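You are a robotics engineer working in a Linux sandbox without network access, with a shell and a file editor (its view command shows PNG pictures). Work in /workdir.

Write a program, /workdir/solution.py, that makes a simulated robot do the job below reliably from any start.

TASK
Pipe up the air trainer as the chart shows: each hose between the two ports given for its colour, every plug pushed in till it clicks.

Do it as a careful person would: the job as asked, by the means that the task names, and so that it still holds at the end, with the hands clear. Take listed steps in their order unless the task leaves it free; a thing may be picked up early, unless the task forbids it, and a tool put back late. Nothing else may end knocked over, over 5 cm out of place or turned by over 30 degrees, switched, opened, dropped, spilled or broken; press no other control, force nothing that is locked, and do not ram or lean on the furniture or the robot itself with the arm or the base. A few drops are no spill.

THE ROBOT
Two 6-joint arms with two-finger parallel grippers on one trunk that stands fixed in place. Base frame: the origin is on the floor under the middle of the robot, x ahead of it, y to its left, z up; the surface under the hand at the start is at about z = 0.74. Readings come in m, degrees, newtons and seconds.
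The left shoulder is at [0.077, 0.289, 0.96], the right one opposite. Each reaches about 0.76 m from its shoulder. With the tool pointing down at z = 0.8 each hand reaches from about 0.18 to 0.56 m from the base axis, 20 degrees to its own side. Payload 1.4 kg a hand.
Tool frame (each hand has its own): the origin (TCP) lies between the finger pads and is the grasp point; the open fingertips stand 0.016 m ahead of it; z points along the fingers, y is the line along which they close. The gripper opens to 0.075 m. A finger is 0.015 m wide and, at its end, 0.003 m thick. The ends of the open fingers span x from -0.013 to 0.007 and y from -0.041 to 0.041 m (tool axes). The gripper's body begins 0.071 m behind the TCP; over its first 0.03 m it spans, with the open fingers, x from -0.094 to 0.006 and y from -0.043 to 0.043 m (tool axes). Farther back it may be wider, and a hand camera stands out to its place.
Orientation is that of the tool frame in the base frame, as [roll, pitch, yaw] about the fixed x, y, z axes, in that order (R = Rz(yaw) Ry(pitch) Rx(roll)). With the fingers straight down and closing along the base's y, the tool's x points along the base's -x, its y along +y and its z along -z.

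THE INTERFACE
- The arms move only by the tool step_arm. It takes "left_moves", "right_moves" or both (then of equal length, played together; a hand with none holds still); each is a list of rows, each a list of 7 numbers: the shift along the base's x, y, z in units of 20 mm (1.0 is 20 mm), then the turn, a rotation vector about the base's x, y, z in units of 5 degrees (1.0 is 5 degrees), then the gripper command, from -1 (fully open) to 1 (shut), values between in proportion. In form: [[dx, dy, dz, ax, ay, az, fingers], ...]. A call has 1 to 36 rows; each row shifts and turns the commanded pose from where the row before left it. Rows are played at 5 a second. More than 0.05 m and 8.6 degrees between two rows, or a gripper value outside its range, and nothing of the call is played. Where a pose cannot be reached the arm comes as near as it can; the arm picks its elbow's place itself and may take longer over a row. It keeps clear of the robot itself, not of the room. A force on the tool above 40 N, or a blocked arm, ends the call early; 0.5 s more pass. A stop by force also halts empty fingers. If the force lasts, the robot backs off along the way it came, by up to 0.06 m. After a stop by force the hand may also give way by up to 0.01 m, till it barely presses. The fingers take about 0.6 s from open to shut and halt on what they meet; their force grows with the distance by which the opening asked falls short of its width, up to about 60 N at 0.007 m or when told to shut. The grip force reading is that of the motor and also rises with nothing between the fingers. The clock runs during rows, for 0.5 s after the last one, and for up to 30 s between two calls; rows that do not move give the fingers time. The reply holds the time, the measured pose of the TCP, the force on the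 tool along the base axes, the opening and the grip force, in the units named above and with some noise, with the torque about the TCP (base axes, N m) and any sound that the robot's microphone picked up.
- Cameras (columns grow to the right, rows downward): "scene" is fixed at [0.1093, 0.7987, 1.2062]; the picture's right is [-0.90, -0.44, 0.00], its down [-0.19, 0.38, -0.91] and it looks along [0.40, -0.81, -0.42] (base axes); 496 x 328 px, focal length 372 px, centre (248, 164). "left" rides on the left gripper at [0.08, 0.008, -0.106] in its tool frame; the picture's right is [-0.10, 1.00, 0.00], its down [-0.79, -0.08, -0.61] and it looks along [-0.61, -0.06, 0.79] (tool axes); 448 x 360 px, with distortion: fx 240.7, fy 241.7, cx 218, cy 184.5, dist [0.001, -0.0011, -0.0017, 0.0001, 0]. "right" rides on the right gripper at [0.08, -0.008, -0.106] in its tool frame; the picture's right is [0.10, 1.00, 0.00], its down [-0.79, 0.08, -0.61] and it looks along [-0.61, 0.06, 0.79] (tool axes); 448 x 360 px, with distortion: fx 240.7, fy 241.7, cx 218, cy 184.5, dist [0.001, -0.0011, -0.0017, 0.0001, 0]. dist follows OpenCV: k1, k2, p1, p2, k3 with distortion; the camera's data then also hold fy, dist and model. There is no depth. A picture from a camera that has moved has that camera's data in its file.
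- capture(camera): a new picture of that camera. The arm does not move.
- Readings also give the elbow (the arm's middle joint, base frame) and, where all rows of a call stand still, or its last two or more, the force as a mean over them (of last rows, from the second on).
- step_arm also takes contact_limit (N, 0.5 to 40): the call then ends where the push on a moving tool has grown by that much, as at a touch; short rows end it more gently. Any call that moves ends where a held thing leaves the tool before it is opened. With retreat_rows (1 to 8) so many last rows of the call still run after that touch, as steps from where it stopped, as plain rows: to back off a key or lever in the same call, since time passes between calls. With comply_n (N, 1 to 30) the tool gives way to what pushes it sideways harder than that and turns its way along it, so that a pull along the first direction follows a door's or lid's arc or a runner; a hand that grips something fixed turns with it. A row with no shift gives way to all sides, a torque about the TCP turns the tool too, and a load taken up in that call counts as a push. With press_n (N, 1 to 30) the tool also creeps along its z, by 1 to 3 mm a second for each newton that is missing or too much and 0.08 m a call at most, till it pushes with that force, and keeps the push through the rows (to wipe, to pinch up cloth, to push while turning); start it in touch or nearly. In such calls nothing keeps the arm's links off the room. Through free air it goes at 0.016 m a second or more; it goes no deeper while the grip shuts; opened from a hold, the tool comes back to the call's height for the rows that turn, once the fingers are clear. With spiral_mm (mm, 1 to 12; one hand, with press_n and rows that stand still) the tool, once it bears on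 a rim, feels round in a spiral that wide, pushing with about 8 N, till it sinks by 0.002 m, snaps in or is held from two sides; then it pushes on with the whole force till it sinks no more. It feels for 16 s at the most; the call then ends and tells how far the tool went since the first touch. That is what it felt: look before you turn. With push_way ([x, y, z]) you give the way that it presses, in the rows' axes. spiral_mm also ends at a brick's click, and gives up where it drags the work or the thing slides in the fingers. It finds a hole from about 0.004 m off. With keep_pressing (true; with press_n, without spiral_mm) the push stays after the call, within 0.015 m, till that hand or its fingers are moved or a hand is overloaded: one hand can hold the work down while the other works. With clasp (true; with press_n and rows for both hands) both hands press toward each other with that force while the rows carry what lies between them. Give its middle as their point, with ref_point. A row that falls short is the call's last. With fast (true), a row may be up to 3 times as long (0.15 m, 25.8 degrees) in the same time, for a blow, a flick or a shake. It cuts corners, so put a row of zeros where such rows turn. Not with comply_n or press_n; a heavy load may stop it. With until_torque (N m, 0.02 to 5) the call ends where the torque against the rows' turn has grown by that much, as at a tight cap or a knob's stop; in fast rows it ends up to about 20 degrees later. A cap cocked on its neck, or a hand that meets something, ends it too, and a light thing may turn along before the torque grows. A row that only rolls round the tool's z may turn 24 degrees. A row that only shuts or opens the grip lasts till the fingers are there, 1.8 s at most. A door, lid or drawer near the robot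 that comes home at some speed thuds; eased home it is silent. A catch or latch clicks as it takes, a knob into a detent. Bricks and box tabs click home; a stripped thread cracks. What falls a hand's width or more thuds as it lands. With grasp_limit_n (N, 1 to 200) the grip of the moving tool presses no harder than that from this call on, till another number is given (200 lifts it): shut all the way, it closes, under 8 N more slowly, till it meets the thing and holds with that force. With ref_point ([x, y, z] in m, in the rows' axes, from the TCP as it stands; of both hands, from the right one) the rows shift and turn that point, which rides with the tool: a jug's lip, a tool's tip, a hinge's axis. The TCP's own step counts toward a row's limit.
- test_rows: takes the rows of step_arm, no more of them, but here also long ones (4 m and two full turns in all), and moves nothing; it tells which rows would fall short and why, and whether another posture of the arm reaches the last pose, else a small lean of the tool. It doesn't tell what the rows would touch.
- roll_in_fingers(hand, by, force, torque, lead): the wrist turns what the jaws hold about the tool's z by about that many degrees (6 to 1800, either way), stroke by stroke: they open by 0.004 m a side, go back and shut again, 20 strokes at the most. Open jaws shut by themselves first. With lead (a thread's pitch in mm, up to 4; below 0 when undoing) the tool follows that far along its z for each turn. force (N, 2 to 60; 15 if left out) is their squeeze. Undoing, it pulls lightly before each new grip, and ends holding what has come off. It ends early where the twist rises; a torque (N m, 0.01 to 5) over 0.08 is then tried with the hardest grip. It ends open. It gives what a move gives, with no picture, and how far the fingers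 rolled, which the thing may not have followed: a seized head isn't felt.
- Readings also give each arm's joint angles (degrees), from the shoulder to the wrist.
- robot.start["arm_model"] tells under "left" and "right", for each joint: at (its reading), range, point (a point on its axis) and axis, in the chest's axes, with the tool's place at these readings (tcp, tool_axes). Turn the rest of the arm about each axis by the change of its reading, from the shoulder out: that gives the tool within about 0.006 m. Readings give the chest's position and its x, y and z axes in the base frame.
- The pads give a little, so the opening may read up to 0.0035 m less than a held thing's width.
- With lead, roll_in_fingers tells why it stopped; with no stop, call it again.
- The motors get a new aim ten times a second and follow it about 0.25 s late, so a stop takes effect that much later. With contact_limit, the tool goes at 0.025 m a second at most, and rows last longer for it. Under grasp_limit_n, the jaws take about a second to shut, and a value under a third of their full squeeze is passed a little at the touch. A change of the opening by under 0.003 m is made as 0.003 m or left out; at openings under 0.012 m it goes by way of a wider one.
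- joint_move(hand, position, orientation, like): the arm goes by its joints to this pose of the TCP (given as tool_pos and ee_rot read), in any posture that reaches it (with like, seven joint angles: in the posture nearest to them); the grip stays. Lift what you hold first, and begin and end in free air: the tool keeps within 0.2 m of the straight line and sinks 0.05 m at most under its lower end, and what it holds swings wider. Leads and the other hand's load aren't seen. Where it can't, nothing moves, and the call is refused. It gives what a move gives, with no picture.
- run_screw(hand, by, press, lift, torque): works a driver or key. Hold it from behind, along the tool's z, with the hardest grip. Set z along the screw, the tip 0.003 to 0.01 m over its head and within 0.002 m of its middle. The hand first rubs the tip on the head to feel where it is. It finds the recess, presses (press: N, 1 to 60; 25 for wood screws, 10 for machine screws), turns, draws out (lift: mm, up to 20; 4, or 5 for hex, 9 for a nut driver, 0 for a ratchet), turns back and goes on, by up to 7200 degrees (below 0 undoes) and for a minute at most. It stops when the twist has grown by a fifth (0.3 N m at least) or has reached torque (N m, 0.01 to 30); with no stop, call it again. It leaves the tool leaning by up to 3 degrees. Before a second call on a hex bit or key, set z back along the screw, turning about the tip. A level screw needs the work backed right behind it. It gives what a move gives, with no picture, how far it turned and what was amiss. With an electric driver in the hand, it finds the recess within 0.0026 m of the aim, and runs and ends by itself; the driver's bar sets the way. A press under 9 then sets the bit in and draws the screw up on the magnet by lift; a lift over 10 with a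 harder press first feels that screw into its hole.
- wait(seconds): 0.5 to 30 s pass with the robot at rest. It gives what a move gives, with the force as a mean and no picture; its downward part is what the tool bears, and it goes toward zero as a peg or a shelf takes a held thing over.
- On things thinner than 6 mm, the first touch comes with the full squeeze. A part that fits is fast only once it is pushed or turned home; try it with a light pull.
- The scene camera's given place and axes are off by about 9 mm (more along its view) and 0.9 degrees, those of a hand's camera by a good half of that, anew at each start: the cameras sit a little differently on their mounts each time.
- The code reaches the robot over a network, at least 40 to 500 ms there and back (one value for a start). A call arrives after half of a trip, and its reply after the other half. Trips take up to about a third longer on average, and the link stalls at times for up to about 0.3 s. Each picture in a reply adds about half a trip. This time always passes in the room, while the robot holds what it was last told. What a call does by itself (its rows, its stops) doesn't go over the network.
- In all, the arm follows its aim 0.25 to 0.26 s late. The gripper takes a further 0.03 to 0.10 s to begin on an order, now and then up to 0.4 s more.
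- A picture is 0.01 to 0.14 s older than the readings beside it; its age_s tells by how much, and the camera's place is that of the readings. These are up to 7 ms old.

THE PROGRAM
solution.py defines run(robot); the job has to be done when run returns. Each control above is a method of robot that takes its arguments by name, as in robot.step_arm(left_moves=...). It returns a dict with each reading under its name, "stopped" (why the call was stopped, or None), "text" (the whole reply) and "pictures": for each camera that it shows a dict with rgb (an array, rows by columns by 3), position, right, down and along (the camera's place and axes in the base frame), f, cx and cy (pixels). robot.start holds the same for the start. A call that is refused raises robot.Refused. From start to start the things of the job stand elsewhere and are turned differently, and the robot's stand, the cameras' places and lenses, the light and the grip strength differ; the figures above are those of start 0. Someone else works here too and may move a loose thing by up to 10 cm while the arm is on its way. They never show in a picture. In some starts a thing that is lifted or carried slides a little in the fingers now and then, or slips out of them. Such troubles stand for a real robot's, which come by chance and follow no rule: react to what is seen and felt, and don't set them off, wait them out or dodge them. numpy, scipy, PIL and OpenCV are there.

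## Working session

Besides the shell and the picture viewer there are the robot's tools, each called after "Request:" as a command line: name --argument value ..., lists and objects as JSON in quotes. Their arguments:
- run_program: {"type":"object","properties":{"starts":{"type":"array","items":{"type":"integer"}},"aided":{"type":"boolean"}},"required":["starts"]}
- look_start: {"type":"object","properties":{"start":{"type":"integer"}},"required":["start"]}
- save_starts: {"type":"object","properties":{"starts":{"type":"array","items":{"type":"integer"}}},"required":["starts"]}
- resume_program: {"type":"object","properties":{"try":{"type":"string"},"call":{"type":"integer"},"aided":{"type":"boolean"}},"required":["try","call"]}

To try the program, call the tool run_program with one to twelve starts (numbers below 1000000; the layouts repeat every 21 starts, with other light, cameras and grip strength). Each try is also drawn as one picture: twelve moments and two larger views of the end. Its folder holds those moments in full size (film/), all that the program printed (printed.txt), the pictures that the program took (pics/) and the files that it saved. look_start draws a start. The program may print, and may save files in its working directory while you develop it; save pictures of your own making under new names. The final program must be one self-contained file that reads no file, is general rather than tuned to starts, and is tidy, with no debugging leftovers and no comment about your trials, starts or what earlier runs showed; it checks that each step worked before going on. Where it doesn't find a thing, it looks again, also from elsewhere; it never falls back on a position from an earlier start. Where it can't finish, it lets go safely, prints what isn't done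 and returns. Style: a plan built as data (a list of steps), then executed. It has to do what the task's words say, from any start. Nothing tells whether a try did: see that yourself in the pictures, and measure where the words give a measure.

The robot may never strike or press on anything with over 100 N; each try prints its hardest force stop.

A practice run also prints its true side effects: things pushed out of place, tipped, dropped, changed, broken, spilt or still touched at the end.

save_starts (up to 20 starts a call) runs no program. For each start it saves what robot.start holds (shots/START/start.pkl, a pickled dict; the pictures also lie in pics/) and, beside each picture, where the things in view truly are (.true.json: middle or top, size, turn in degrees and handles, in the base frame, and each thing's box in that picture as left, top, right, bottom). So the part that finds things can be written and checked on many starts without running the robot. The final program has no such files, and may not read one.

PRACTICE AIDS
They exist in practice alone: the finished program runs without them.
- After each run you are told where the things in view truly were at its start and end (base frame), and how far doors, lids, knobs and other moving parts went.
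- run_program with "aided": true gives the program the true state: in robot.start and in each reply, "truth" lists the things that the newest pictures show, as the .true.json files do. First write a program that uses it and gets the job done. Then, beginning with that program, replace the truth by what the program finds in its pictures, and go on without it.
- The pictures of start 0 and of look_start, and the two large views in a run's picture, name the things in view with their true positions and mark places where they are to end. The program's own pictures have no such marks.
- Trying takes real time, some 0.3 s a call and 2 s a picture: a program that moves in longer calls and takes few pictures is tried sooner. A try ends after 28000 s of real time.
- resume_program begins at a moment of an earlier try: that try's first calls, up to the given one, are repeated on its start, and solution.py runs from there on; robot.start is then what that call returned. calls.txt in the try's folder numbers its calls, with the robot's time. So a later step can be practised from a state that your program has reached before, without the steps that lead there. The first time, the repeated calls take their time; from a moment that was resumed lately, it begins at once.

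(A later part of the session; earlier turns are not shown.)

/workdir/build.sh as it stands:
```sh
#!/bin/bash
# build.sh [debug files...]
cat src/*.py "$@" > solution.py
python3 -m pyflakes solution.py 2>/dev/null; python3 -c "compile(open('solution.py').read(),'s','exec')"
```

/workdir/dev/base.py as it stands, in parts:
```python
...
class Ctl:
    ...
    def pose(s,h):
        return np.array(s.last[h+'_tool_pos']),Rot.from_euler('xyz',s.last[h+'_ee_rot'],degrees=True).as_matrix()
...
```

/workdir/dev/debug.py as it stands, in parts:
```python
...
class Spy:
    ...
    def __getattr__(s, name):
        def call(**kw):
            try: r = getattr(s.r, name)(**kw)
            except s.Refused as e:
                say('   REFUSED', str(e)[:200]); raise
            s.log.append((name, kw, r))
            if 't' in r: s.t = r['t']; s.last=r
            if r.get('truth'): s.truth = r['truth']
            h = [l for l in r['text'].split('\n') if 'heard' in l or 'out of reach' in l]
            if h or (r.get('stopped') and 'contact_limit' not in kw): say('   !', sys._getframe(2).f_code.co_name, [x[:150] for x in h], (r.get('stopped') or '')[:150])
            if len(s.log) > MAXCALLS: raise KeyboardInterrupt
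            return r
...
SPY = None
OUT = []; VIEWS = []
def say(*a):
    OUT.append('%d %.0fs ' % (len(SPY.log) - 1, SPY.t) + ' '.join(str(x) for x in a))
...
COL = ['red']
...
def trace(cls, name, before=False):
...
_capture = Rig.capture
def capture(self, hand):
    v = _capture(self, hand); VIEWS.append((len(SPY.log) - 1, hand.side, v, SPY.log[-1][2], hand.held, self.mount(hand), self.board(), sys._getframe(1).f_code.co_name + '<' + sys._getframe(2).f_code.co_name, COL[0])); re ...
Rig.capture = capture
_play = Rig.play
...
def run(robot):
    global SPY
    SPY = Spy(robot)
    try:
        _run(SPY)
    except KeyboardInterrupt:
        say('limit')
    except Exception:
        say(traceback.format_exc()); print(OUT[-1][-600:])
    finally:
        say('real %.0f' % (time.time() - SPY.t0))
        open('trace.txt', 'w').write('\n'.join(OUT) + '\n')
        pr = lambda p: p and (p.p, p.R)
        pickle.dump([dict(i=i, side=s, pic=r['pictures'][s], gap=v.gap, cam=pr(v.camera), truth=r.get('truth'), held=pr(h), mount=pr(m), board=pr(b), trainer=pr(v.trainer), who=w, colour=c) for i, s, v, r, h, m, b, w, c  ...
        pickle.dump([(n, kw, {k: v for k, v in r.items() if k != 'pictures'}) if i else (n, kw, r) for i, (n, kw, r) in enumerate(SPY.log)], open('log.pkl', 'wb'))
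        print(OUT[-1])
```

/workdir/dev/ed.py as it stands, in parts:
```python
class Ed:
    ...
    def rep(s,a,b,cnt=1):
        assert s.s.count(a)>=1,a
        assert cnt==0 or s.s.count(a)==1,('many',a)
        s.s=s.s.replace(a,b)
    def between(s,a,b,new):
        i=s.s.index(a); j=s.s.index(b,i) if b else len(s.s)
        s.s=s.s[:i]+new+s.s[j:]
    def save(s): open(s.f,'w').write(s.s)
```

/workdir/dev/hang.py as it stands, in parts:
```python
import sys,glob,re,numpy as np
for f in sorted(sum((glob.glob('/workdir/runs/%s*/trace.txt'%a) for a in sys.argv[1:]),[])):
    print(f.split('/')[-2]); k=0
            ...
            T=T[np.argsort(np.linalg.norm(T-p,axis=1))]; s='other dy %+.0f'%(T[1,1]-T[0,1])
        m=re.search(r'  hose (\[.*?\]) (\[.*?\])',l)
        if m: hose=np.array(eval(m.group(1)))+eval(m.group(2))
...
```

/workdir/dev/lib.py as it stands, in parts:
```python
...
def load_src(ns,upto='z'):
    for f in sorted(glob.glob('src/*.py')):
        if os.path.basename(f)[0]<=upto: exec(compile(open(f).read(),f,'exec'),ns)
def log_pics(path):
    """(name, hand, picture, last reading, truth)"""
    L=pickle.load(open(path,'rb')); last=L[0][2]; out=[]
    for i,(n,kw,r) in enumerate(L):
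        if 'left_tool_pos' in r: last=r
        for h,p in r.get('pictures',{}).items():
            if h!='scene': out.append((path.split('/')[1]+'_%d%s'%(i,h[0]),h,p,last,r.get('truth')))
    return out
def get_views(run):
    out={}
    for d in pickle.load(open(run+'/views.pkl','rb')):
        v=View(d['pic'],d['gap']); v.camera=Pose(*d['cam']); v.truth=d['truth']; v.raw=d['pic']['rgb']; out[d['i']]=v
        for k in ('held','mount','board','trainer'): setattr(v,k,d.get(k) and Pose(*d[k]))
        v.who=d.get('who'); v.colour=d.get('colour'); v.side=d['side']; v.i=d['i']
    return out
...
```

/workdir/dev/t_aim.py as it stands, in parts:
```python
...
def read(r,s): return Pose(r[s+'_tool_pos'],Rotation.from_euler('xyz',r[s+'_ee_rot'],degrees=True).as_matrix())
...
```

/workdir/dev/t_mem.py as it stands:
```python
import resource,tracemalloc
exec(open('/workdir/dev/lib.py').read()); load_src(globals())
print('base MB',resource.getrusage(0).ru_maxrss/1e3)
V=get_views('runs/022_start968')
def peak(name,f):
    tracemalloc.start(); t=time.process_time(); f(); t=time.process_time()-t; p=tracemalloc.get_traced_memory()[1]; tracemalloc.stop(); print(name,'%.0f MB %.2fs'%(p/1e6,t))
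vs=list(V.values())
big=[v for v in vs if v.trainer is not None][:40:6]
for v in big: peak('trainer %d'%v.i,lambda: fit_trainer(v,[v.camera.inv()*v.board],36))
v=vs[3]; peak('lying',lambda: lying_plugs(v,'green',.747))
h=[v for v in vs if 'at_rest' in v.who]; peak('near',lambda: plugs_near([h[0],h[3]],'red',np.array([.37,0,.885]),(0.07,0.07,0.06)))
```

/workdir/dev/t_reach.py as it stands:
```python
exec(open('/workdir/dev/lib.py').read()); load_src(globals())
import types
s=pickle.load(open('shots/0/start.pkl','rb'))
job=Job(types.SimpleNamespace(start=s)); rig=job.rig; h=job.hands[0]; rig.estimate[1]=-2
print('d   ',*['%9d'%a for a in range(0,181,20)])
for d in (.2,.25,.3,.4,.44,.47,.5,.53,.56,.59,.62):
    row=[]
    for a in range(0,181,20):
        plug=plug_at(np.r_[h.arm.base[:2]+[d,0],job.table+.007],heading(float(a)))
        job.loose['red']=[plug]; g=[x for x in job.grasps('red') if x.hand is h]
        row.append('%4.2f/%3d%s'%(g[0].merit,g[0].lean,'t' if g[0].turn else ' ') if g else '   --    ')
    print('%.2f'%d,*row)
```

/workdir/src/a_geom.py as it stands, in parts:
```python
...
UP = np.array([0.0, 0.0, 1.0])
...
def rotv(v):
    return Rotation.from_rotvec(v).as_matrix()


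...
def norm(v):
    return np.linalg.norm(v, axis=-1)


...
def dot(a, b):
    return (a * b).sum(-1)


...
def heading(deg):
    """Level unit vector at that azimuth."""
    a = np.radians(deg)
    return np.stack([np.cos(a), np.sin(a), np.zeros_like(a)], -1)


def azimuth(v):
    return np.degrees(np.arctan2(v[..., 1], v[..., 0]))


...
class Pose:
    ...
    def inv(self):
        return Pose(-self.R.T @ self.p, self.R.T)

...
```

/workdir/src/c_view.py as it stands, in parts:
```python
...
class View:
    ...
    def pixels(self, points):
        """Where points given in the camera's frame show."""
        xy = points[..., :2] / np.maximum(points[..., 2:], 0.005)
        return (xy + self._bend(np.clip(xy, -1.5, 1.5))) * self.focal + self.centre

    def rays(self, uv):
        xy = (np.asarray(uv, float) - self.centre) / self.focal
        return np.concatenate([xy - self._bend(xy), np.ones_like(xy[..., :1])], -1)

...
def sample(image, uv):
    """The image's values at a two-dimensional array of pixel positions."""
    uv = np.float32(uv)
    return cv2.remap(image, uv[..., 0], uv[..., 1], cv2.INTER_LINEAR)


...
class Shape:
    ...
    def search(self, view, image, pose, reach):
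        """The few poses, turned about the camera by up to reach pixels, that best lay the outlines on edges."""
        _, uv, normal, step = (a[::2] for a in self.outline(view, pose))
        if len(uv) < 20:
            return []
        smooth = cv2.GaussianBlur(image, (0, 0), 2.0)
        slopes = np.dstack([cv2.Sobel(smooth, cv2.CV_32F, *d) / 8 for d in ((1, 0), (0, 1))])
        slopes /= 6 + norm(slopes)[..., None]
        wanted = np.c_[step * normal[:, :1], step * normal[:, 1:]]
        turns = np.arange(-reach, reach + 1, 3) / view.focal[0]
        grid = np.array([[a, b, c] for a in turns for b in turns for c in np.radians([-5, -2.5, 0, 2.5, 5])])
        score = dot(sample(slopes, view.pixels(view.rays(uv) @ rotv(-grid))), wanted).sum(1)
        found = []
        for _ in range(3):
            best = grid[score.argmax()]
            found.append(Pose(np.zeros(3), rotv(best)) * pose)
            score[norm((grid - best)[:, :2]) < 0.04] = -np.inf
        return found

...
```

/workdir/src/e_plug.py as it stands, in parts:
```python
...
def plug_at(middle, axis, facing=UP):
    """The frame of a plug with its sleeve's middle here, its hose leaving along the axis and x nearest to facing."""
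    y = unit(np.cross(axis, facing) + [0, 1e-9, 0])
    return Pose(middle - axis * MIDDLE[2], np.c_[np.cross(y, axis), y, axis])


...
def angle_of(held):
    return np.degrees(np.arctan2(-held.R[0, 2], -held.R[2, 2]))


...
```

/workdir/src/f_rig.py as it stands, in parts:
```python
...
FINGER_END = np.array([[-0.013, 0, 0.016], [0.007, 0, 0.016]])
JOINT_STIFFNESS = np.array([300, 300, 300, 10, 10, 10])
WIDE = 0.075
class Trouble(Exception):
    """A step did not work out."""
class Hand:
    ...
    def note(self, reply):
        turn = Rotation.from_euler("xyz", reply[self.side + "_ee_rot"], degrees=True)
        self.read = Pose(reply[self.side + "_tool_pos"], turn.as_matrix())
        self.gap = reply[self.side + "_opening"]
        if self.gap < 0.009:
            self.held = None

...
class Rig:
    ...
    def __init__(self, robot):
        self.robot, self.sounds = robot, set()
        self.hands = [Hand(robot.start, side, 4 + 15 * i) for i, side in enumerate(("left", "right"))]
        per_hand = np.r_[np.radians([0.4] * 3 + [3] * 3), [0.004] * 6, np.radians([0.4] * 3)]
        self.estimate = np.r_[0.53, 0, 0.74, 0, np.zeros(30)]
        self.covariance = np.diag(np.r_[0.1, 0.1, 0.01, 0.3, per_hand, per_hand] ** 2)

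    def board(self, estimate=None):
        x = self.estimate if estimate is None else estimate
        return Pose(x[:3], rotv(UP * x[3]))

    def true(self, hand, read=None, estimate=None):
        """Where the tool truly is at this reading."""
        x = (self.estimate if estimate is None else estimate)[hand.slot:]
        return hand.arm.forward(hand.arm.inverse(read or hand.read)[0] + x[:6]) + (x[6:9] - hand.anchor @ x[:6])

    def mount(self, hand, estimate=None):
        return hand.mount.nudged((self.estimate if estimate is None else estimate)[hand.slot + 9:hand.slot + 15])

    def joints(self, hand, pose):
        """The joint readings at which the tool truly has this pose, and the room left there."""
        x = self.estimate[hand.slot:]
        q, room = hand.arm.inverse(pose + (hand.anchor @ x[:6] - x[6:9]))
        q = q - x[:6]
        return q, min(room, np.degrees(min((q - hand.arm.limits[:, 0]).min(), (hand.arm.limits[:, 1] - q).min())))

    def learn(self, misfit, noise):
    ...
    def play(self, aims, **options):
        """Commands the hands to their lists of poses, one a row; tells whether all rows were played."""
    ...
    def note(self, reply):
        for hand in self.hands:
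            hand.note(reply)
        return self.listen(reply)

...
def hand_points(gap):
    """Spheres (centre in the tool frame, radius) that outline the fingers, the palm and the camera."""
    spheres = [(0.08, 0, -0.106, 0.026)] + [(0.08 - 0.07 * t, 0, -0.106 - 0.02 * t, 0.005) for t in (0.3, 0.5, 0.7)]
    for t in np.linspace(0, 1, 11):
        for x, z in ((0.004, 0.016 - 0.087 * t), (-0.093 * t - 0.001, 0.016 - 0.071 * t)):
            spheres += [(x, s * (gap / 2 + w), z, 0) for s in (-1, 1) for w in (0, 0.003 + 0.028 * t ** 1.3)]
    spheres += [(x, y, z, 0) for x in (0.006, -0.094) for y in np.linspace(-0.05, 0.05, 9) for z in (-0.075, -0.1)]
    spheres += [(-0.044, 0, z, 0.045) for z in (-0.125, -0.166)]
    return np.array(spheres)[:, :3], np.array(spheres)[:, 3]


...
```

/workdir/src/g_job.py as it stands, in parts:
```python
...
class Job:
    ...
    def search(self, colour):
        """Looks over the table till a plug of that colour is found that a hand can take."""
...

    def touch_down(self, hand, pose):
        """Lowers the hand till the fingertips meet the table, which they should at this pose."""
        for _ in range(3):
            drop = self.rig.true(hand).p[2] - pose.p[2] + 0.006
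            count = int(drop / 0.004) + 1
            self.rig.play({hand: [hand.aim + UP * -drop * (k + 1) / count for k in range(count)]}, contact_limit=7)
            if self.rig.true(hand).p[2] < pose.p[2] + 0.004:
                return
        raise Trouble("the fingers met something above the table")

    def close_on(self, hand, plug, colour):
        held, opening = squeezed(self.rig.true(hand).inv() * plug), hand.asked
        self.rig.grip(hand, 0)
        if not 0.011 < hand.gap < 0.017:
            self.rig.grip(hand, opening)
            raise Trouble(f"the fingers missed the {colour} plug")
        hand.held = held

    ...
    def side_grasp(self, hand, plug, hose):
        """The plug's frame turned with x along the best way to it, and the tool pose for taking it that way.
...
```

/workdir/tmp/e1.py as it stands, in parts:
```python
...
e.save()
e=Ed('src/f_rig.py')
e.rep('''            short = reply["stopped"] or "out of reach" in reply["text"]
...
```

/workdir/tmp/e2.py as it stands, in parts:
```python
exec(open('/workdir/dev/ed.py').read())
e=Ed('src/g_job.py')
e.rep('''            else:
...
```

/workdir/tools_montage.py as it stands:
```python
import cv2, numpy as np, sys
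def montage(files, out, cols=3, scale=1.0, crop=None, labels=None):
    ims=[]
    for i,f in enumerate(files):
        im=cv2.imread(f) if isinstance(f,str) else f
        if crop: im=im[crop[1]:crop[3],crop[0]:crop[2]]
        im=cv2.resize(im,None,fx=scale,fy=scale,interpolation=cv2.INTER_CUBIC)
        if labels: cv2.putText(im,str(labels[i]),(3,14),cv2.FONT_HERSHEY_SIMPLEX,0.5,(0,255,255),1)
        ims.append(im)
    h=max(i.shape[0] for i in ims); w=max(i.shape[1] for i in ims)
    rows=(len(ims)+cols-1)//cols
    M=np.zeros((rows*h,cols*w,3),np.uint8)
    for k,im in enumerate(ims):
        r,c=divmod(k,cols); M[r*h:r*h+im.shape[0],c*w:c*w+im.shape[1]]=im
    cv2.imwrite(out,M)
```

```bash
cd /workdir && cat > tmp/e3.py <<'EOF'
exec(open('/workdir/dev/ed.py').read())
e=Ed('src/c_view.py')
e.rep('''        score = dot(sample(slopes, view.pixels(view.rays(uv) @ rotv(-grid))), wanted).sum(1)
''','''        score = np.concatenate([dot(sample(slopes, view.pixels(view.rays(uv) @ rotv(-part))), wanted).sum(1)
                                for part in np.array_split(grid, 25)])
''')
e.save()
e=Ed('src/f_rig.py')
e.rep('''JOINT_STIFFNESS =''','''CAMERA, CAMERA_RADIUS = np.array([0.08, 0, -0.106]), 0.026
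TRUNK = np.array([0.145, 0.15, -0.085])  # the upper front corner of the robot's trunk, from the chest
JOINT_STIFFNESS =''')
e.rep('''        self.robot, self.sounds = robot, set()
''','''        self.robot, self.sounds, self.trunk = robot, set(), TRUNK + robot.start["chest position"]
''')
e.rep('''        """The joint readings at which the tool truly has this pose, and the room left there."""''',
'''        """The joint readings at which the tool truly has this pose, and the room left there, also to the trunk."""''')
e.rep('''        return q, min(room, np.degrees(min((q - hand.arm.limits[:, 0]).min(), (hand.arm.limits[:, 1] - q).min())))
''','''        off_trunk = norm(np.maximum(np.abs(pose(CAMERA)) - self.trunk, 0)) - CAMERA_RADIUS - 0.015
        return q, min(room, off_trunk * 400, *np.degrees((hand.arm.limits - q[:, None]) * [-1, 1]).ravel())
''')
e.rep('''    spheres = [(0.08, 0, -0.106, 0.026)] + [(0.08 - 0.07 * t, 0, -0.106 - 0.02 * t, 0.005) for t in (0.3, 0.5, 0.7)]''',
'''    spheres = [(*CAMERA, CAMERA_RADIUS)] + [(*(CAMERA - [0.07 * t, 0, 0.02 * t]), 0.005) for t in (0.3, 0.5, 0.7)]''')
e.save()
e=Ed('src/g_job.py')
e.between('''    def touch_down(''','''    def close_on(''','''    def touch_down(self, hand, pose):
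        """Lowers the hand till the fingertips rest on the table, which they should at about this pose."""
        above = np.inf
        for _ in range(7):
            before, above = above, self.rig.true(hand).p[2] - pose.p[2]
            if above < 0.002 or before - 0.0003 < above < 0.008:
                return
            drops = np.linspace(0, above + 0.006, int(above / 0.004) + 3)[1:]
            self.rig.play({hand: [hand.aim + UP * -drop for drop in drops]}, contact_limit=9)
        raise Trouble("the fingers met something above the table")

''')
e.save()

e=Ed('dev/debug.py')
e.rep("s.log.append((name, kw, r))","s.log.append((name, kw, {k: v for k, v in r.items() if k != 'pictures'})); s.reply = r")
e.rep("OUT = []; VIEWS = []","OUT = []; VIEWS = open('views.pkl', 'wb'); TRACE = open('trace.txt', 'w'); pr = lambda p: p and (p.p, p.R); PENDING = []")
e.between("    v = _capture(self, hand); VIEWS.append(","Rig.capture = capture","""    flush(); v = _capture(self, hand); PENDING.append((len(SPY.log) - 1, hand.side, v, SPY.reply, hand.held, self.mount(hand), self.board(), sys._getframe(1).f_code.co_name + '<' + sys._getframe(2).f_code.co_name, COL[0])); return v
def flush():
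    for i, s, v, r, h, m, b, w, c in PENDING: pickle.dump(dict(i=i, side=s, pic=r['pictures'][s], gap=v.gap, cam=pr(v.camera), truth=r.get('truth'), held=pr(h), mount=pr(m), board=pr(b), trainer=pr(v.trainer), who=w, colour=c), VIEWS)
    PENDING.clear(); VIEWS.flush()
""")
e.between("        open('trace.txt', 'w').write(","        pickle.dump([(n, kw","""        TRACE.write('\\n'.join(OUT) + '\\n'); TRACE.close(); flush()
""")
e.rep("say('real %.0f' % (time.time() - SPY.t0))","import resource; say('real %.0f' % (time.time() - SPY.t0), 'MB %.0f' % (resource.getrusage(0).ru_maxrss / 1e3))")
e.save()
e=Ed('dev/lib.py')
e.rep("    for d in pickle.load(open(run+'/views.pkl','rb')):","    for d in unpickle(run+'/views.pkl'):")
e.rep("def get_views(run):","""def unpickle(path):
    f=open(path,'rb')
    while True:
        try: d=pickle.load(f)
        except EOFError: return
        yield from (d if isinstance(d,list) else [d])
def get_views(run):""")
e.save()
open('dev/overpush.py','w').write('''

# ---- development only: after a click with a flat hold, push on harder to see what the wrist gives
_push = Job.push
def push(self, hand, R, force):
    _push(self, hand, R, force)
    if 'snap' in self.rig.sounds and angle_of(hand.held) > 36 and sys._getframe(1).f_code.co_name == 'press_home':
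        for f in (30, 35): say('OVERPUSH', f); _push(self, hand, R, f)
Job.push = push
''')
EOF
python3 tmp/e3.py && python3 dev/t_mem.py && python3 dev/t_plan.py | cut -c1-150 | sed -n '1,2p;10,12p;20,30p' && python3 dev/t_reach.py
```

```text
base MB 85.22
trainer 3 16 MB 0.62s
trainer 28 13 MB 0.31s
trainer 65 13 MB 0.34s
trainer 80 13 MB 0.37s
trainer 102 13 MB 0.51s
trainer 115 13 MB 0.48s
trainer 165 13 MB 0.47s
lying 21 MB 0.03s
near 42 MB 0.11s
y0 -0.05
   main valve PILOT  |a54 az -48 free 14 steep a38 az-48 apart 82 clear 70 |a62 az -52 free -0 steep a38 az-44 apart 98 clear 52 |a66 az -52 free -3 s
[(42, -56), (22, 40), (26, 8), (22, -40), (22, 40), (34, -40), (22, 40), (22, -40)]
y0 0.1
   main valve PILOT  |a54 az -48 free 14 steep a26 az-48 apart 82 clear 70 |a62 az -52 free -0 steep a26 az-52 apart 98 clear 52 |a66 az -52 free -3 s
[(26, -48), (30, 40), (46, 8), (22, -40), (38, 40), (22, -40), (46, 40), (22, -40)]
green left 22 [ 0.409 -0.026  1.128] [  39.   -5.  128.  -27.   64. -102.] 16 [-0.73  0.69  0.02] apart [19, 40] lift [   4.  -13.  134.  -26.   94. -
green left 54 [0.353 0.036 1.083] [ 30. -15. 120.   9.  58. -13.] 55 [-0.12  0.25  0.96] apart [40, 53] lift [ -0. -28. 129.   9.  90.   0.] 46
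green left 80 [0.412 0.019 1.13 ] [  31.  -11.  132.  -25.   57. -103.] 15 [-0.96 -0.24 -0.16] apart [46, 63] lift [  -1.  -23.  141.  -22.   89. -100
green left 110 [0.397 0.038 1.13 ] [  30.  -16.  136.  -23.   55. -104.] 14 [-0.7  -0.69 -0.19] apart [52, 76] lift [   1.  -30.  144.  -19.   91. -10
green right 22 [0.409 0.026 1.128] [  39.   -5.  128.  -27.   64. -102.] 16 [-0.73 -0.69  0.02] apart [19, 40] lift [   4.  -13.  134.  -26.   94. -10
green right 54 [ 0.353 -0.036  1.083] [ 30. -15. 120.   9.  58. -13.] 55 [-0.12 -0.25  0.96] apart [40, 53] lift [  0. -28. 129.   9.  90.  -0.] 46
green right 80 [ 0.412 -0.019  1.13 ] [  32.  -11.  132.  -25.   57. -103.] 15 [-0.96  0.24 -0.16] apart [46, 63] lift [  -1.  -23.  141.  -22.   89. 
green right 110 [ 0.397 -0.038  1.13 ] [  30.  -16.  136.  -23.   55. -104.] 14 [-0.7   0.69 -0.19] apart [52, 76] lift [   1.  -30.  144.  -19.   91.
blue left 22 [ 0.409 -0.026  1.247] [  39.   -8.  102.    1.   64. -102.] 16 [-0.73  0.69  0.02] apart [125, 150] lift [   4.  -15.  108.    2.   94. 
blue left 54 [0.353 0.036 1.202] [ 30. -10.  88.  36.  58. -13.] 41 [-0.12  0.25  0.96] apart [143, 160] lift [ -0. -21.  96.  34.  90.   0.] 51
d            0        20        40        60        80       100       120       140       160       180
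0.20 1.00/-20  1.00/-20  1.00/-20  1.00/-20  1.00/-20  1.00/-20  1.00/-20  0.21/-20  1.00/-20t 1.00/-20t
0.25 1.00/-20  1.00/-20  1.00/-20  1.00/-20  1.00/-20  1.00/-20  1.00/-20  1.00/-20t 1.00/-20t 1.00/-20t
0.30 1.00/-20  1.00/-20  1.00/-20  1.00/-20  1.00/-20  1.00/-20  1.00/-20  1.00/-20t 1.00/-20t 1.00/-20t
0.40 1.00/-10  1.00/-10  1.00/-10  1.00/-20  1.00/-20  1.00/-20  0.76/-20  1.00/-10t 1.00/-10t 1.00/-10t
0.44 1.00/  0  1.00/  0  1.00/  0  1.00/-10  1.00/-20  1.00/-20  0.63/-20  1.00/  0t 1.00/  0t 1.00/  0t
0.47 1.00/ 10  1.00/ 10  1.00/ 10  1.00/  0  1.00/-10  1.00/-20  0.56/-20  1.00/ 10t 1.00/ 10t 1.00/ 10t
0.50 0.92/ 10  0.91/ 10  1.00/ 20  1.00/ 20  1.00/ 20  1.00/-20  0.49/-20  1.00/ 20t 0.91/ 10t 0.92/ 10t
0.53 1.00/ 20  1.00/ 20  1.00/ 20  1.00/ 30  0.14/ 30  0.18/-20  0.43/-20  1.00/ 20t 1.00/ 20t 1.00/ 20t
0.56 1.00/ 30  1.00/ 30  1.00/ 30  0.26/ 30     --        --     0.38/-20  1.00/ 30t 1.00/ 30t 1.00/ 30t
0.59 0.95/ 30  0.75/ 30  0.18/ 30     --        --        --        --     0.18/ 30t 0.75/ 30t 0.95/ 30t
0.62    --        --        --        --        --        --        --        --        --        --    
```

```bash
cd /workdir && cat > dev/t_side.py <<'EOF'
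exec(open('/workdir/dev/lib.py').read()); load_src(globals())
import re,types
for f in sorted(sum((glob.glob('runs/%s*/trace.txt'%a) for a in sys.argv[1:]),[])):
    L=pickle.load(open(f.replace('trace.txt','log.pkl'),'rb')); job=Job(types.SimpleNamespace(start=L[0][2])); row=[]
    for l in open(f):
        m=re.search(r'  hose (\[.*?\]) (\[.*?\])',l)
        if m: hose=(np.array(eval(m.group(1)))+eval(m.group(2)))/1e3
        m=re.search(r'^(\d+) .*< side_grasp \[(\w+)\] = \[P\((\S+) (\S+) (\S+) az(\S+) el(\d+)\) P\(.*?az(\S+) el(\d+)',l)
        if m:
            i=int(m.group(1)); h=job.hands[m.group(2)=='right']; x,y,z,az,el,taz,tel=map(float,m.groups()[2:])
            while 'left_tool_pos' not in L[i][2]: i-=1
            for k in job.hands: k.note(L[i][2])
            axis=heading(az)*np.sin(np.radians(el))+UP*np.cos(np.radians(el)); plug=plug_at(np.array([x,y,z])/1e3+axis*.032,axis)
            try:
                fr,pose=job.side_grasp(h,plug,hose); naz=azimuth(pose.R[:,2])
                row.append('%d>%d/a%d%s'%(-taz*h.outward,-naz*h.outward,round(angle_of(pose.inv()*fr)),''))
            except Trouble: row.append('%d>NONE(x%d el%d az%d)'%(-taz*h.outward,x,el,az))
    print(f.split('/')[1],*row)
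EOF
python3 dev/t_side.py 021 022
```

```text
021_start12 50>49/a66 64>64/a54 54>54/a62 60>59/a54 53>53/a54 48>48/a54 53>53/a66 59>58/a54
021_start15 53>53/a66 60>60/a54 55>54/a54 46>45/a54 55>55/a66 62>62/a54 50>49/a54 34>42/a54
021_start22 30>39/a58 58>58/a54 43>43/a54 48>48/a54 51>50/a54 46>46/a54 52>52/a54 90>90/a54
021_start24 54>53/a66 60>59/a54 53>52/a58 34>43/a58 54>53/a54 37>41/a54 54>53/a54 51>51/a54
022_start1181 54>53/a66 62>62/a54 48>42/a54 41>45/a54 53>53/a62 59>58/a54 34>38/a54 59>59/a54
022_start1287 54>53/a62 63>62/a54 52>52/a58 40>39/a54 68>62/a66 58>58/a54 61>56/a58 51>51/a54
022_start326 53>52/a54 40>39/a54 37>42/a54 42>41/a54 52>51/a54 31>39/a54 57>52/a66 60>60/a54
022_start541 59>54/a54 58>57/a54 51>51/a54 74>73/a54 59>54/a62 60>59/a54 53>52/a58 83>83/a54
022_start753 54>53/a66 62>61/a54 53>52/a54 26>36/a62 51>50/a54 41>45/a54 49>44/a62 59>59/a54
022_start860 55>54/a58 57>57/a54 32>36/a54 20>44/a54 42>41/a54 55>54/a54 21>38/a54 51>50/a54 44>39/a66 63>62/a54
022_start968 54>53/a54 58>58/a54 52>52/a58 38>37/a54 53>53/a66 59>58/a54 58>53/a66 59>59/a54
```

```bash
cd /workdir && ./build.sh dev/debug.py dev/overpush.py && rm -rf runs/00* runs/01[0-8]*
```

```text
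(no output)
```

Request:
run_program --starts '[113,220,434,647,1075,43,49,2101,3157,45,5259,6313]' --aided true

```text
start 113: the program ran to its end; ended at 908 s after 589 calls; force stops 0; side effects: none; picture: runs/026_start113/film.png
truly, at the start (base frame, m): blue hose middle [0.505, 0.441, 0.743]; blue hose plug middle [0.405, 0.501, 0.747], turned -107.0 degrees; blue hose plug middle [0.389, 0.447, 0.747], turned -107.0 degrees; green hose middle [0.433, 0.303, 0.743]; green hose plug middle [0.354, 0.283, 0.747], turned -69.0 degrees; green hose plug middle [0.374, 0.231, 0.747], turned -70.0 degrees; red hose middle [0.58, -0.269, 0.743]; red hose plug middle [0.506, -0.214, 0.747], turned -109.0 degrees; red hose plug middle [0.488, -0.268, 0.747], turned -109.0 degrees; yellow hose middle [0.416, -0.231, 0.743]; yellow hose plug middle [0.326, -0.212, 0.747], turned -85.0 degrees; yellow hose plug middle [0.331, -0.268, 0.747], turned -85.0 degrees; trainer push button middle [0.475, 0.09, 0.799], slid to -0.0 (shut 0.0, open 0.004)
truly, at the end (base frame, m): blue hose middle [0.607, 0.126, 0.827]; blue hose plug middle [0.58, 0.015, 0.812], turned -133.0 degrees; blue hose plug middle [0.575, 0.22, 0.812], turned 5.0 degrees; green hose middle [0.523, 0.182, 0.862]; green hose plug middle [0.485, 0.22, 0.812], turned -129.0 degrees; green hose plug middle [0.475, 0.135, 0.812], turned -143.0 degrees; red hose middle [0.552, 0.031, 0.832]; red hose plug middle [0.58, 0.07, 0.812], turned -53.0 degrees; red hose plug middle [0.475, 0.045, 0.812], turned -41.0 degrees; yellow hose middle [0.536, -0.032, 0.831]; yellow hose plug middle [0.58, -0.04, 0.812], turned -119.0 degrees; yellow hose plug middle [0.475, -0.035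, 0.812], turned -39.0 degrees; trainer push button middle [0.475, 0.09, 0.799], slid to -0.0 (shut 0.0, open 0.004)
truly, parts that move: trainer push button slides from 0 (shut) to 4 (open) mm: -0 at the start, -0 to -0 on the way, -0 at the end
589 908s real 3491 MB 157

start 220: the program ran to its end; ended at 969 s after 679 calls; force stops 2, the hardest at 40 N; side effects: air yellow hose b is still touched; air yellow hose is still touched; picture: runs/026_start220/film.png
truly, at the start (base frame, m): blue hose middle [0.477, 0.4, 0.743]; blue hose plug middle [0.383, 0.469, 0.747], turned -112.0 degrees; blue hose plug middle [0.361, 0.417, 0.747], turned -112.0 degrees; green hose middle [0.46, 0.272, 0.743]; green hose plug middle [0.405, 0.343, 0.747], turned -124.0 degrees; green hose plug middle [0.374, 0.296, 0.747], turned -124.0 degrees; red hose middle [0.427, -0.258, 0.743]; red hose plug middle [0.356, -0.198, 0.747], turned -113.0 degrees; red hose plug middle [0.336, -0.251, 0.747], turned -112.0 degrees; yellow hose middle [0.439, -0.385, 0.743]; yellow hose plug middle [0.361, -0.336, 0.747], turned -105.0 degrees; yellow hose plug middle [0.347, -0.39, 0.747], turned -105.0 degrees; trainer push button middle [0.475, 0.04, 0.799], slid to -0.0 (shut 0.0, open 0.004)
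truly, at the end (base frame, m): blue hose middle [0.545, 0.059, 0.902]; blue hose plug middle [0.58, -0.035, 0.812], turned -146.0 degrees; blue hose plug middle [0.575, 0.17, 0.812], turned 5.0 degrees; green hose middle [0.46, 0.272, 0.743]; green hose plug middle [0.405, 0.343, 0.747], turned -124.0 degrees; green hose plug middle [0.374, 0.296, 0.747], turned -124.0 degrees; red hose middle [0.534, 0.0, 0.817]; red hose plug middle [0.475, -0.004, 0.813], turned -141.0 degrees; red hose plug middle [0.58, 0.02, 0.813], turned -53.0 degrees; yellow hose middle [0.44, 0.031, 1.059]; yellow hose plug middle [0.502, 0.026, 0.929], turned -135.0 degrees; yellow hose plug middle [0.421, 0.027, 1.141], turned 99.0 degrees; trainer push button middle [0.475, 0.04, 0.799], slid to -0.0 (shut 0.0, open 0.004)
truly, parts that move: trainer push button slides from 0 (shut) to 4 (open) mm: -0 at the start, -0 to -0 on the way, -0 at the end
the red plug does not lie as expected
the yellow plug did not go into main valve OUT
an arm was stopped while it was lining up
the yellow plug is not in the fingers
an arm was stopped on its way
679 968s real 3998 MB 164

start 434: the program ran to its end; ended at 976 s after 693 calls; force stops 2, the hardest at 59 N; side effects: none; picture: runs/026_start434/film.png
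truly, at the start (base frame, m): blue hose middle [0.435, 0.441, 0.743]; blue hose plug middle [0.323, 0.41, 0.747], turned -61.0 degrees; blue hose plug middle [0.35, 0.361, 0.747], turned -61.0 degrees; green hose middle [0.402, 0.24, 0.743]; green hose plug middle [0.336, 0.273, 0.747], turned -119.0 degrees; green hose plug middle [0.31, 0.224, 0.747], turned -119.0 degrees; red hose middle [0.609, -0.295, 0.743]; red hose plug middle [0.519, -0.275, 0.747], turned -84.0 degrees; red hose plug middle [0.525, -0.331, 0.747], turned -84.0 degrees; yellow hose middle [0.461, -0.374, 0.743]; yellow hose plug middle [0.376, -0.34, 0.747], turned -94.0 degrees; yellow hose plug middle [0.371, -0.396, 0.747], turned -94.0 degrees; trainer push button middle [0.475, 0.04, 0.799], slid to -0.0 (shut 0.0, open 0.004)
truly, at the end (base frame, m): blue hose middle [0.634, 0.066, 0.841]; blue hose plug middle [0.575, 0.17, 0.812], turned -132.0 degrees; blue hose plug middle [0.58, -0.035, 0.812], turned -123.0 degrees; green hose middle [0.524, 0.134, 0.85]; green hose plug middle [0.485, 0.17, 0.812], turned -135.0 degrees; green hose plug middle [0.475, 0.085, 0.812], turned -142.0 degrees; red hose middle [0.53, 0.015, 0.827]; red hose plug middle [0.475, -0.005, 0.812], turned -116.0 degrees; yellow hose middle [0.545, -0.062, 0.882]; yellow hose plug middle [0.475, -0.085, 0.812], turned -34.0 degrees; yellow hose plug middle [0.58, -0.09, 0.812], turned -29.0 degrees; trainer push button middle [0.475, 0.04, 0.799], slid to -0.0 (shut 0.0, open 0.004)
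truly, parts that move: trainer push button slides from 0 (shut) to 4 (open) mm: -0 at the start, -0 to -0 on the way, -0 at the end
693 976s real 3954 MB 160

start 647: the program ran to its end; ended at 914 s after 552 calls; force stops 0; side effects: none; picture: runs/026_start647/film.png
truly, at the start (base frame, m): blue hose middle [0.434, 0.37, 0.743]; blue hose plug middle [0.331, 0.397, 0.747], turned -106.0 degrees; blue hose plug middle [0.316, 0.343, 0.747], turned -106.0 degrees; green hose middle [0.487, 0.319, 0.743]; green hose plug middle [0.398, 0.324, 0.747], turned -75.0 degrees; green hose plug middle [0.413, 0.27, 0.747], turned -75.0 degrees; red hose middle [0.631, -0.255, 0.743]; red hose plug middle [0.538, -0.241, 0.747], turned -77.0 degrees; red hose plug middle [0.551, -0.296, 0.747], turned -77.0 degrees; yellow hose middle [0.61, -0.37, 0.743]; yellow hose plug middle [0.519, -0.352, 0.747], turned -84.0 degrees; yellow hose plug middle [0.525, -0.408, 0.747], turned -84.0 degrees; trainer push button middle [0.475, 0.04, 0.799], slid to -0.0 (shut 0.0, open 0.004)
truly, at the end (base frame, m): blue hose middle [0.58, 0.074, 0.821]; blue hose plug middle [0.58, -0.035, 0.814], turned -96.0 degrees; blue hose plug middle [0.575, 0.17, 0.812], turned -38.0 degrees; green hose middle [0.515, 0.123, 0.879]; green hose plug middle [0.485, 0.17, 0.812], turned -134.0 degrees; green hose plug middle [0.475, 0.085, 0.814], turned -154.0 degrees; red hose middle [0.553, -0.016, 0.83]; red hose plug middle [0.475, -0.005, 0.812], turned -34.0 degrees; yellow hose middle [0.53, -0.092, 0.826]; yellow hose plug middle [0.58, -0.09, 0.812], turned -93.0 degrees; yellow hose plug middle [0.475, -0.085, 0.813], turned -54.0 degrees;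 trainer push button middle [0.475, 0.04, 0.799], slid to -0.0 (shut 0.0, open 0.004)
truly, parts that move: trainer push button slides from 0 (shut) to 4 (open) mm: -0 at the start, -0 to -0 on the way, -0 at the end
552 914s real 3412 MB 157

start 1075: the program ran to its end; ended at 1023 s after 650 calls; force stops 3, the hardest at 44 N; side effects: none; picture: runs/026_start1075/film.png
truly, at the start (base frame, m): blue hose middle [0.433, 0.413, 0.743]; blue hose plug middle [0.321, 0.448, 0.747], turned -94.0 degrees; blue hose plug middle [0.318, 0.392, 0.747], turned -94.0 degrees; green hose middle [0.407, 0.23, 0.743]; green hose plug middle [0.334, 0.217, 0.747], turned -82.0 degrees; green hose plug middle [0.342, 0.162, 0.747], turned -82.0 degrees; red hose middle [0.572, -0.264, 0.743]; red hose plug middle [0.478, -0.263, 0.747], turned -75.0 degrees; red hose plug middle [0.499, -0.315, 0.747], turned -73.0 degrees; yellow hose middle [0.462, -0.353, 0.743]; yellow hose plug middle [0.405, -0.282, 0.747], turned -124.0 degrees; yellow hose plug middle [0.373, -0.328, 0.747], turned -124.0 degrees; trainer push button middle [0.475, 0.04, 0.799], slid to -0.0 (shut 0.0, open 0.004)
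truly, at the end (base frame, m): blue hose middle [0.636, 0.07, 0.85]; blue hose plug middle [0.574, 0.17, 0.812], turned -130.0 degrees; blue hose plug middle [0.58, -0.034, 0.815], turned -127.0 degrees; green hose middle [0.523, 0.136, 0.861]; green hose plug middle [0.485, 0.17, 0.812], turned -133.0 degrees; green hose plug middle [0.475, 0.085, 0.812], turned -131.0 degrees; red hose middle [0.554, -0.014, 0.829]; red hose plug middle [0.58, 0.02, 0.812], turned -46.0 degrees; red hose plug middle [0.475, -0.005, 0.812], turned -40.0 degrees; yellow hose middle [0.535, -0.082, 0.826]; yellow hose plug middle [0.58, -0.09, 0.813], turned -114.0 degrees; yellow hose plug middle [0.475, -0.085, 0.812], turned -34.0 degrees; trainer push button middle [0.475, 0.04, 0.799], slid to -0.0 (shut 0.0, open 0.004)
truly, parts that move: trainer push button slides from 0 (shut) to 4 (open) mm: -0 at the start, -0 to -0 on the way, -0 at the end
650 1023s real 3969 MB 161

start 43: the program ran to its end; ended at 1135 s after 638 calls; force stops 1, the hardest at 42 N; side effects: none; picture: runs/026_start43/film.png
truly, at the start (base frame, m): blue hose middle [0.575, 0.553, 0.743]; blue hose plug middle [0.46, 0.574, 0.747], turned -87.0 degrees; blue hose plug middle [0.463, 0.519, 0.747], turned -87.0 degrees; green hose middle [0.461, 0.38, 0.743]; green hose plug middle [0.374, 0.36, 0.747], turned -58.0 degrees; green hose plug middle [0.403, 0.312, 0.747], turned -58.0 degrees; red hose middle [0.496, -0.159, 0.743]; red hose plug middle [0.403, -0.171, 0.747], turned -60.0 degrees; red hose plug middle [0.431, -0.219, 0.747], turned -60.0 degrees; yellow hose middle [0.612, -0.301, 0.743]; yellow hose plug middle [0.52, -0.307, 0.747], turned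 -69.0 degrees; yellow hose plug middle [0.54, -0.359, 0.747], turned -69.0 degrees; trainer push button middle [0.475, 0.14, 0.799], slid to -0.0 (shut 0.0, open 0.004)
truly, at the end (base frame, m): blue hose middle [0.607, 0.174, 0.827]; blue hose plug middle [0.58, 0.065, 0.812], turned -112.0 degrees; blue hose plug middle [0.575, 0.27, 0.812], turned 2.0 degrees; green hose middle [0.457, 0.228, 0.849]; green hose plug middle [0.475, 0.185, 0.812], turned -96.0 degrees; green hose plug middle [0.485, 0.27, 0.812], turned -130.0 degrees; red hose middle [0.551, 0.079, 0.833]; red hose plug middle [0.58, 0.12, 0.812], turned -48.0 degrees; red hose plug middle [0.475, 0.095, 0.812], turned -51.0 degrees; yellow hose middle [0.534, 0.026, 0.832]; yellow hose plug middle [0.58, 0.01, 0.813], turned -121.0 degrees; yellow hose plug middle [0.474, 0.015, 0.812], turned -35.0 degrees; trainer push button middle [0.475, 0.14, 0.799], slid to -0.0 (shut 0.0, open 0.004)
truly, parts that move: trainer push button slides from 0 (shut) to 4 (open) mm: -0 at the start, -0 to -0 on the way, -0 at the end
638 1134s real 4601 MB 158

start 49: the program ran to its end; ended at 987 s after 666 calls; force stops 2, the hardest at 41 N; side effects: none; picture: runs/026_start49/film.png
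truly, at the start (base frame, m): blue hose middle [0.498, 0.568, 0.743]; blue hose plug middle [0.39, 0.524, 0.747], turned -54.0 degrees; blue hose plug middle [0.423, 0.479, 0.747], turned -54.0 degrees; green hose middle [0.416, 0.344, 0.743]; green hose plug middle [0.342, 0.368, 0.747], turned -106.0 degrees; green hose plug middle [0.327, 0.314, 0.747], turned -106.0 degrees; red hose middle [0.461, -0.157, 0.743]; red hose plug middle [0.377, -0.114, 0.747], turned -92.0 degrees; red hose plug middle [0.375, -0.17, 0.747], turned -92.0 degrees; yellow hose middle [0.525, -0.338, 0.743]; yellow hose plug middle [0.453, -0.28, 0.747], turned -112.0 degrees; yellow hose plug middle [0.433, -0.332, 0.747], turned -112.0 degrees; trainer push button middle [0.475, 0.14, 0.799], slid to -0.0 (shut 0.0, open 0.004)
truly, at the end (base frame, m): blue hose middle [0.581, 0.175, 0.819]; blue hose plug middle [0.58, 0.065, 0.812], turned -92.0 degrees; blue hose plug middle [0.575, 0.27, 0.812], turned -42.0 degrees; green hose middle [0.48, 0.231, 0.829]; green hose plug middle [0.475, 0.185, 0.812], turned -118.0 degrees; green hose plug middle [0.485, 0.27, 0.812], turned -41.0 degrees; red hose middle [0.526, 0.128, 0.838]; red hose plug middle [0.475, 0.095, 0.812], turned -58.0 degrees; red hose plug middle [0.58, 0.12, 0.813], turned -92.0 degrees; yellow hose middle [0.544, 0.021, 0.835]; yellow hose plug middle [0.58, 0.01, 0.812], turned 179.0 degrees; yellow hose plug middle [0.475, 0.015, 0.812], turned -56.0 degrees; trainer push button middle [0.475, 0.14, 0.799], slid to -0.0 (shut 0.0, open 0.004)
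truly, parts that move: trainer push button slides from 0 (shut) to 4 (open) mm: -0 at the start, -0 to -0 on the way, -0 at the end
the yellow plug is not in main valve OUT
666 987s real 3749 MB 162

start 2101: the program ran to its end; ended at 1216 s after 645 calls; force stops 1, the hardest at 43 N; side effects: none; picture: runs/026_start2101/film.png
truly, at the start (base frame, m): blue hose middle [0.575, 0.553, 0.743]; blue hose plug middle [0.46, 0.574, 0.747], turned -87.0 degrees; blue hose plug middle [0.463, 0.519, 0.747], turned -87.0 degrees; green hose middle [0.461, 0.38, 0.743]; green hose plug middle [0.374, 0.36, 0.747], turned -58.0 degrees; green hose plug middle [0.403, 0.312, 0.747], turned -58.0 degrees; red hose middle [0.496, -0.159, 0.743]; red hose plug middle [0.403, -0.171, 0.747], turned -60.0 degrees; red hose plug middle [0.431, -0.219, 0.747], turned -60.0 degrees; yellow hose middle [0.612, -0.301, 0.743]; yellow hose plug middle [0.52, -0.307, 0.747], turned -69.0 degrees; yellow hose plug middle [0.54, -0.359, 0.747], turned -69.0 degrees; trainer push button middle [0.475, 0.14, 0.799], slid to -0.0 (shut 0.0, open 0.004)
truly, at the end (base frame, m): blue hose middle [0.604, 0.173, 0.82]; blue hose plug middle [0.58, 0.065, 0.813], turned -114.0 degrees; blue hose plug middle [0.575, 0.27, 0.812], turned 4.0 degrees; green hose middle [0.489, 0.236, 0.831]; green hose plug middle [0.475, 0.185, 0.812], turned -129.0 degrees; green hose plug middle [0.485, 0.27, 0.812], turned -40.0 degrees; red hose middle [0.55, 0.078, 0.831]; red hose plug middle [0.58, 0.12, 0.812], turned -40.0 degrees; red hose plug middle [0.475, 0.095, 0.812], turned -50.0 degrees; yellow hose middle [0.533, 0.021, 0.826]; yellow hose plug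 middle [0.58, 0.01, 0.812], turned -123.0 degrees; yellow hose plug middle [0.475, 0.015, 0.812], turned -35.0 degrees; trainer push button middle [0.475, 0.14, 0.799], slid to -0.0 (shut 0.0, open 0.004)
truly, parts that move: trainer push button slides from 0 (shut) to 4 (open) mm: -0 at the start, -0 to -0 on the way, -0 at the end
the fingers missed the blue plug
645 1216s real 4823 MB 161

start 3157: the program ran to its end; ended at 978 s after 593 calls; force stops 2, the hardest at 41 N; side effects: none; picture: runs/026_start3157/film.png
truly, at the start (base frame, m): blue hose middle [0.498, 0.568, 0.743]; blue hose plug middle [0.39, 0.524, 0.747], turned -54.0 degrees; blue hose plug middle [0.423, 0.479, 0.747], turned -54.0 degrees; green hose middle [0.416, 0.344, 0.743]; green hose plug middle [0.342, 0.368, 0.747], turned -106.0 degrees; green hose plug middle [0.327, 0.314, 0.747], turned -106.0 degrees; red hose middle [0.461, -0.157, 0.743]; red hose plug middle [0.377, -0.114, 0.747], turned -92.0 degrees; red hose plug middle [0.375, -0.17, 0.747], turned -92.0 degrees; yellow hose middle [0.525, -0.338, 0.743]; yellow hose plug middle [0.453, -0.28, 0.747], turned -112.0 degrees; yellow hose plug middle [0.433, -0.332, 0.747], turned -112.0 degrees; trainer push button middle [0.475, 0.14, 0.799], slid to -0.0 (shut 0.0, open 0.004)
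truly, at the end (base frame, m): blue hose middle [0.59, 0.175, 0.821]; blue hose plug middle [0.58, 0.065, 0.812], turned -111.0 degrees; blue hose plug middle [0.575, 0.27, 0.812], turned 4.0 degrees; green hose middle [0.476, 0.23, 0.83]; green hose plug middle [0.475, 0.185, 0.812], turned -116.0 degrees; green hose plug middle [0.485, 0.27, 0.812], turned -57.0 degrees; red hose middle [0.528, 0.132, 0.853]; red hose plug middle [0.475, 0.095, 0.812], turned -45.0 degrees; red hose plug middle [0.58, 0.12, 0.812], turned -96.0 degrees; yellow hose middle [0.538, 0.027, 0.831]; yellow hose plug middle [0.58, 0.01, 0.812], turned -119.0 degrees; yellow hose plug middle [0.474, 0.015, 0.812], turned -36.0 degrees; trainer push button middle [0.475, 0.14, 0.799], slid to -0.0 (shut 0.0, open 0.004)
truly, parts that move: trainer push button slides from 0 (shut) to 4 (open) mm: -0 at the start, -0 to -0 on the way, -0 at the end
593 978s real 3507 MB 158

start 45: the program ran to its end; ended at 565 s after 372 calls; force stops 0; side effects: none; picture: runs/026_start45/film.png
truly, at the start (base frame, m): blue hose middle [0.587, 0.305, 0.743]; blue hose plug middle [0.491, 0.371, 0.747], turned -111.0 degrees; blue hose plug middle [0.471, 0.319, 0.747], turned -111.0 degrees; green hose middle [0.596, 0.206, 0.743]; green hose plug middle [0.539, 0.264, 0.747], turned -128.0 degrees; green hose plug middle [0.504, 0.22, 0.747], turned -128.0 degrees; red hose middle [0.505, -0.313, 0.743]; red hose plug middle [0.417, -0.287, 0.747], turned -89.0 degrees; red hose plug middle [0.418, -0.343, 0.747], turned -89.0 degrees; yellow hose middle [0.606, -0.412, 0.743]; yellow hose plug middle [0.517, -0.435, 0.747], turned -58.0 degrees; yellow hose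 plug middle [0.547, -0.483, 0.747], turned -58.0 degrees; trainer push button middle [0.475, -0.01, 0.799], slid to -0.0 (shut 0.0, open 0.004)
truly, at the end (base frame, m): blue hose middle [0.624, 0.006, 0.796]; blue hose plug middle [0.58, -0.085, 0.812], turned -124.0 degrees; blue hose plug middle [0.598, 0.135, 0.799], turned -107.0 degrees; green hose middle [0.596, 0.206, 0.743]; green hose plug middle [0.539, 0.264, 0.747], turned -128.0 degrees; green hose plug middle [0.504, 0.22, 0.747], turned -128.0 degrees; red hose middle [0.553, -0.07, 0.831]; red hose plug middle [0.58, -0.03, 0.812], turned -25.0 degrees; red hose plug middle [0.475, -0.055, 0.812], turned -54.0 degrees; yellow hose middle [0.604, -0.413, 0.743]; yellow hose plug middle [0.528, -0.457, 0.747], turned -42.0 degrees; yellow hose plug middle [0.547, -0.483, 0.747], turned -57.0 degrees; trainer push button middle [0.475, -0.01, 0.799], slid to -0.0 (shut 0.0, open 0.004); piping chart middle [0.814, -0.097, 0.873], turned -90.0 degrees
truly, parts that move: trainer push button slides from 0 (shut) to 4 (open) mm: -0 at the start, -0 to -0 on the way, -0 at the end
the red plug does not lie as expected
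the fingers missed the blue plug
the fingers missed the blue plug
the fingers missed the blue plug
the fingers missed the blue plug
372 565s real 2019 MB 151

start 5259: the program ran to its end; ended at 905 s after 566 calls; force stops 0; side effects: air green hose a is still touched; air green hose is still touched; picture: runs/026_start5259/film.png
truly, at the start (base frame, m): blue hose middle [0.503, 0.337, 0.743]; blue hose plug middle [0.425, 0.423, 0.747], turned -124.0 degrees; blue hose plug middle [0.393, 0.377, 0.747], turned -124.0 degrees; green hose middle [0.464, 0.215, 0.771]; green hose plug middle [0.408, 0.272, 0.747], turned -108.0 degrees; green hose plug middle [0.39, 0.219, 0.747], turned -108.0 degrees; red hose middle [0.526, -0.256, 0.743]; red hose plug middle [0.432, -0.25, 0.747], turned -72.0 degrees; red hose plug middle [0.449, -0.303, 0.747], turned -72.0 degrees; yellow hose middle [0.61, -0.361, 0.743]; yellow hose plug middle [0.518, -0.361, 0.747], turned -73.0 degrees; yellow hose plug middle [0.534, -0.414, 0.747], turned -73.0 degrees; trainer push button middle [0.475, 0.04, 0.799], slid to -0.0 (shut 0.0, open 0.004)
truly, at the end (base frame, m): blue hose middle [0.634, 0.065, 0.838]; blue hose plug middle [0.58, -0.035, 0.812], turned -134.0 degrees; green hose middle [0.365, -0.013, 0.916]; green hose plug middle [0.384, 0.014, 0.875], turned -132.0 degrees; green hose plug middle [0.35, -0.003, 0.823], turned 169.0 degrees; red hose middle [0.554, -0.021, 0.836]; red hose plug middle [0.58, 0.02, 0.812], turned -36.0 degrees; red hose plug middle [0.475, -0.005, 0.812], turned -51.0 degrees; yellow hose middle [0.535, -0.081, 0.827]; yellow hose plug middle [0.58, -0.09, 0.812], turned -112.0 degrees;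 yellow hose plug middle [0.474, -0.085, 0.812], turned -35.0 degrees; trainer push button middle [0.475, 0.04, 0.799], slid to -0.0 (shut 0.0, open 0.004); piping chart middle [0.79, -0.002, 0.873], turned -81.0 degrees
truly, parts that move: trainer push button slides from 0 (shut) to 4 (open) mm: -0 at the start, -0 to -0 on the way, -0 at the end
the fingers missed the green plug
the fingers missed the green plug
the fingers missed the green plug
the fingers missed the green plug
the fingers missed the green plug
566 904s real 3386 MB 158

start 6313: the program ran to its end; ended at 1280 s after 948 calls; force stops 0; side effects: none; picture: runs/026_start6313/film.png
truly, at the start (base frame, m): blue hose middle [0.515, 0.431, 0.743]; blue hose plug middle [0.407, 0.476, 0.747], turned -98.0 degrees; blue hose plug middle [0.4, 0.42, 0.747], turned -99.0 degrees; green hose middle [0.605, 0.376, 0.744]; green hose plug middle [0.515, 0.39, 0.747], turned -80.0 degrees; green hose plug middle [0.526, 0.334, 0.747], turned -80.0 degrees; red hose middle [0.635, -0.234, 0.743]; red hose plug middle [0.544, -0.252, 0.747], turned -61.0 degrees; red hose plug middle [0.572, -0.301, 0.747], turned -61.0 degrees; yellow hose middle [0.528, -0.26, 0.743]; yellow hose plug middle [0.438, -0.241, 0.747], turned -84.0 degrees; yellow hose plug middle [0.444, -0.297, 0.747], turned -85.0 degrees; trainer push button middle [0.475, 0.09, 0.799], slid to -0.0 (shut 0.0, open 0.004)
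truly, at the end (base frame, m): blue hose middle [0.598, 0.125, 0.817]; blue hose plug middle [0.58, 0.015, 0.812], turned -121.0 degrees; blue hose plug middle [0.574, 0.22, 0.812], turned 6.0 degrees; green hose middle [0.462, 0.175, 0.846]; green hose plug middle [0.475, 0.135, 0.812], turned -95.0 degrees; green hose plug middle [0.485, 0.22, 0.812], turned -154.0 degrees; red hose middle [0.531, 0.061, 0.825]; red hose plug middle [0.475, 0.045, 0.813], turned -129.0 degrees; red hose plug middle [0.58, 0.07, 0.812], turned -57.0 degrees; yellow hose middle [0.535, -0.032, 0.827]; yellow hose plug middle [0.58, -0.04, 0.812], turned -116.0 degrees; yellow hose plug middle [0.475, -0.035, 0.813], turned -36.0 degrees; trainer push button middle [0.475, 0.09, 0.799], slid to -0.0 (shut 0.0, open 0.004)
truly, parts that move: trainer push button slides from 0 (shut) to 4 (open) mm: -0 at the start, -0 to -0 on the way, -0 at the end
the green plug does not lie as expected
the green plug did not go into button IN
the green plug did not go into button IN
the green plug is not in button IN
the hanging plug cannot be reached
948 1280s real 4625 MB 166
```

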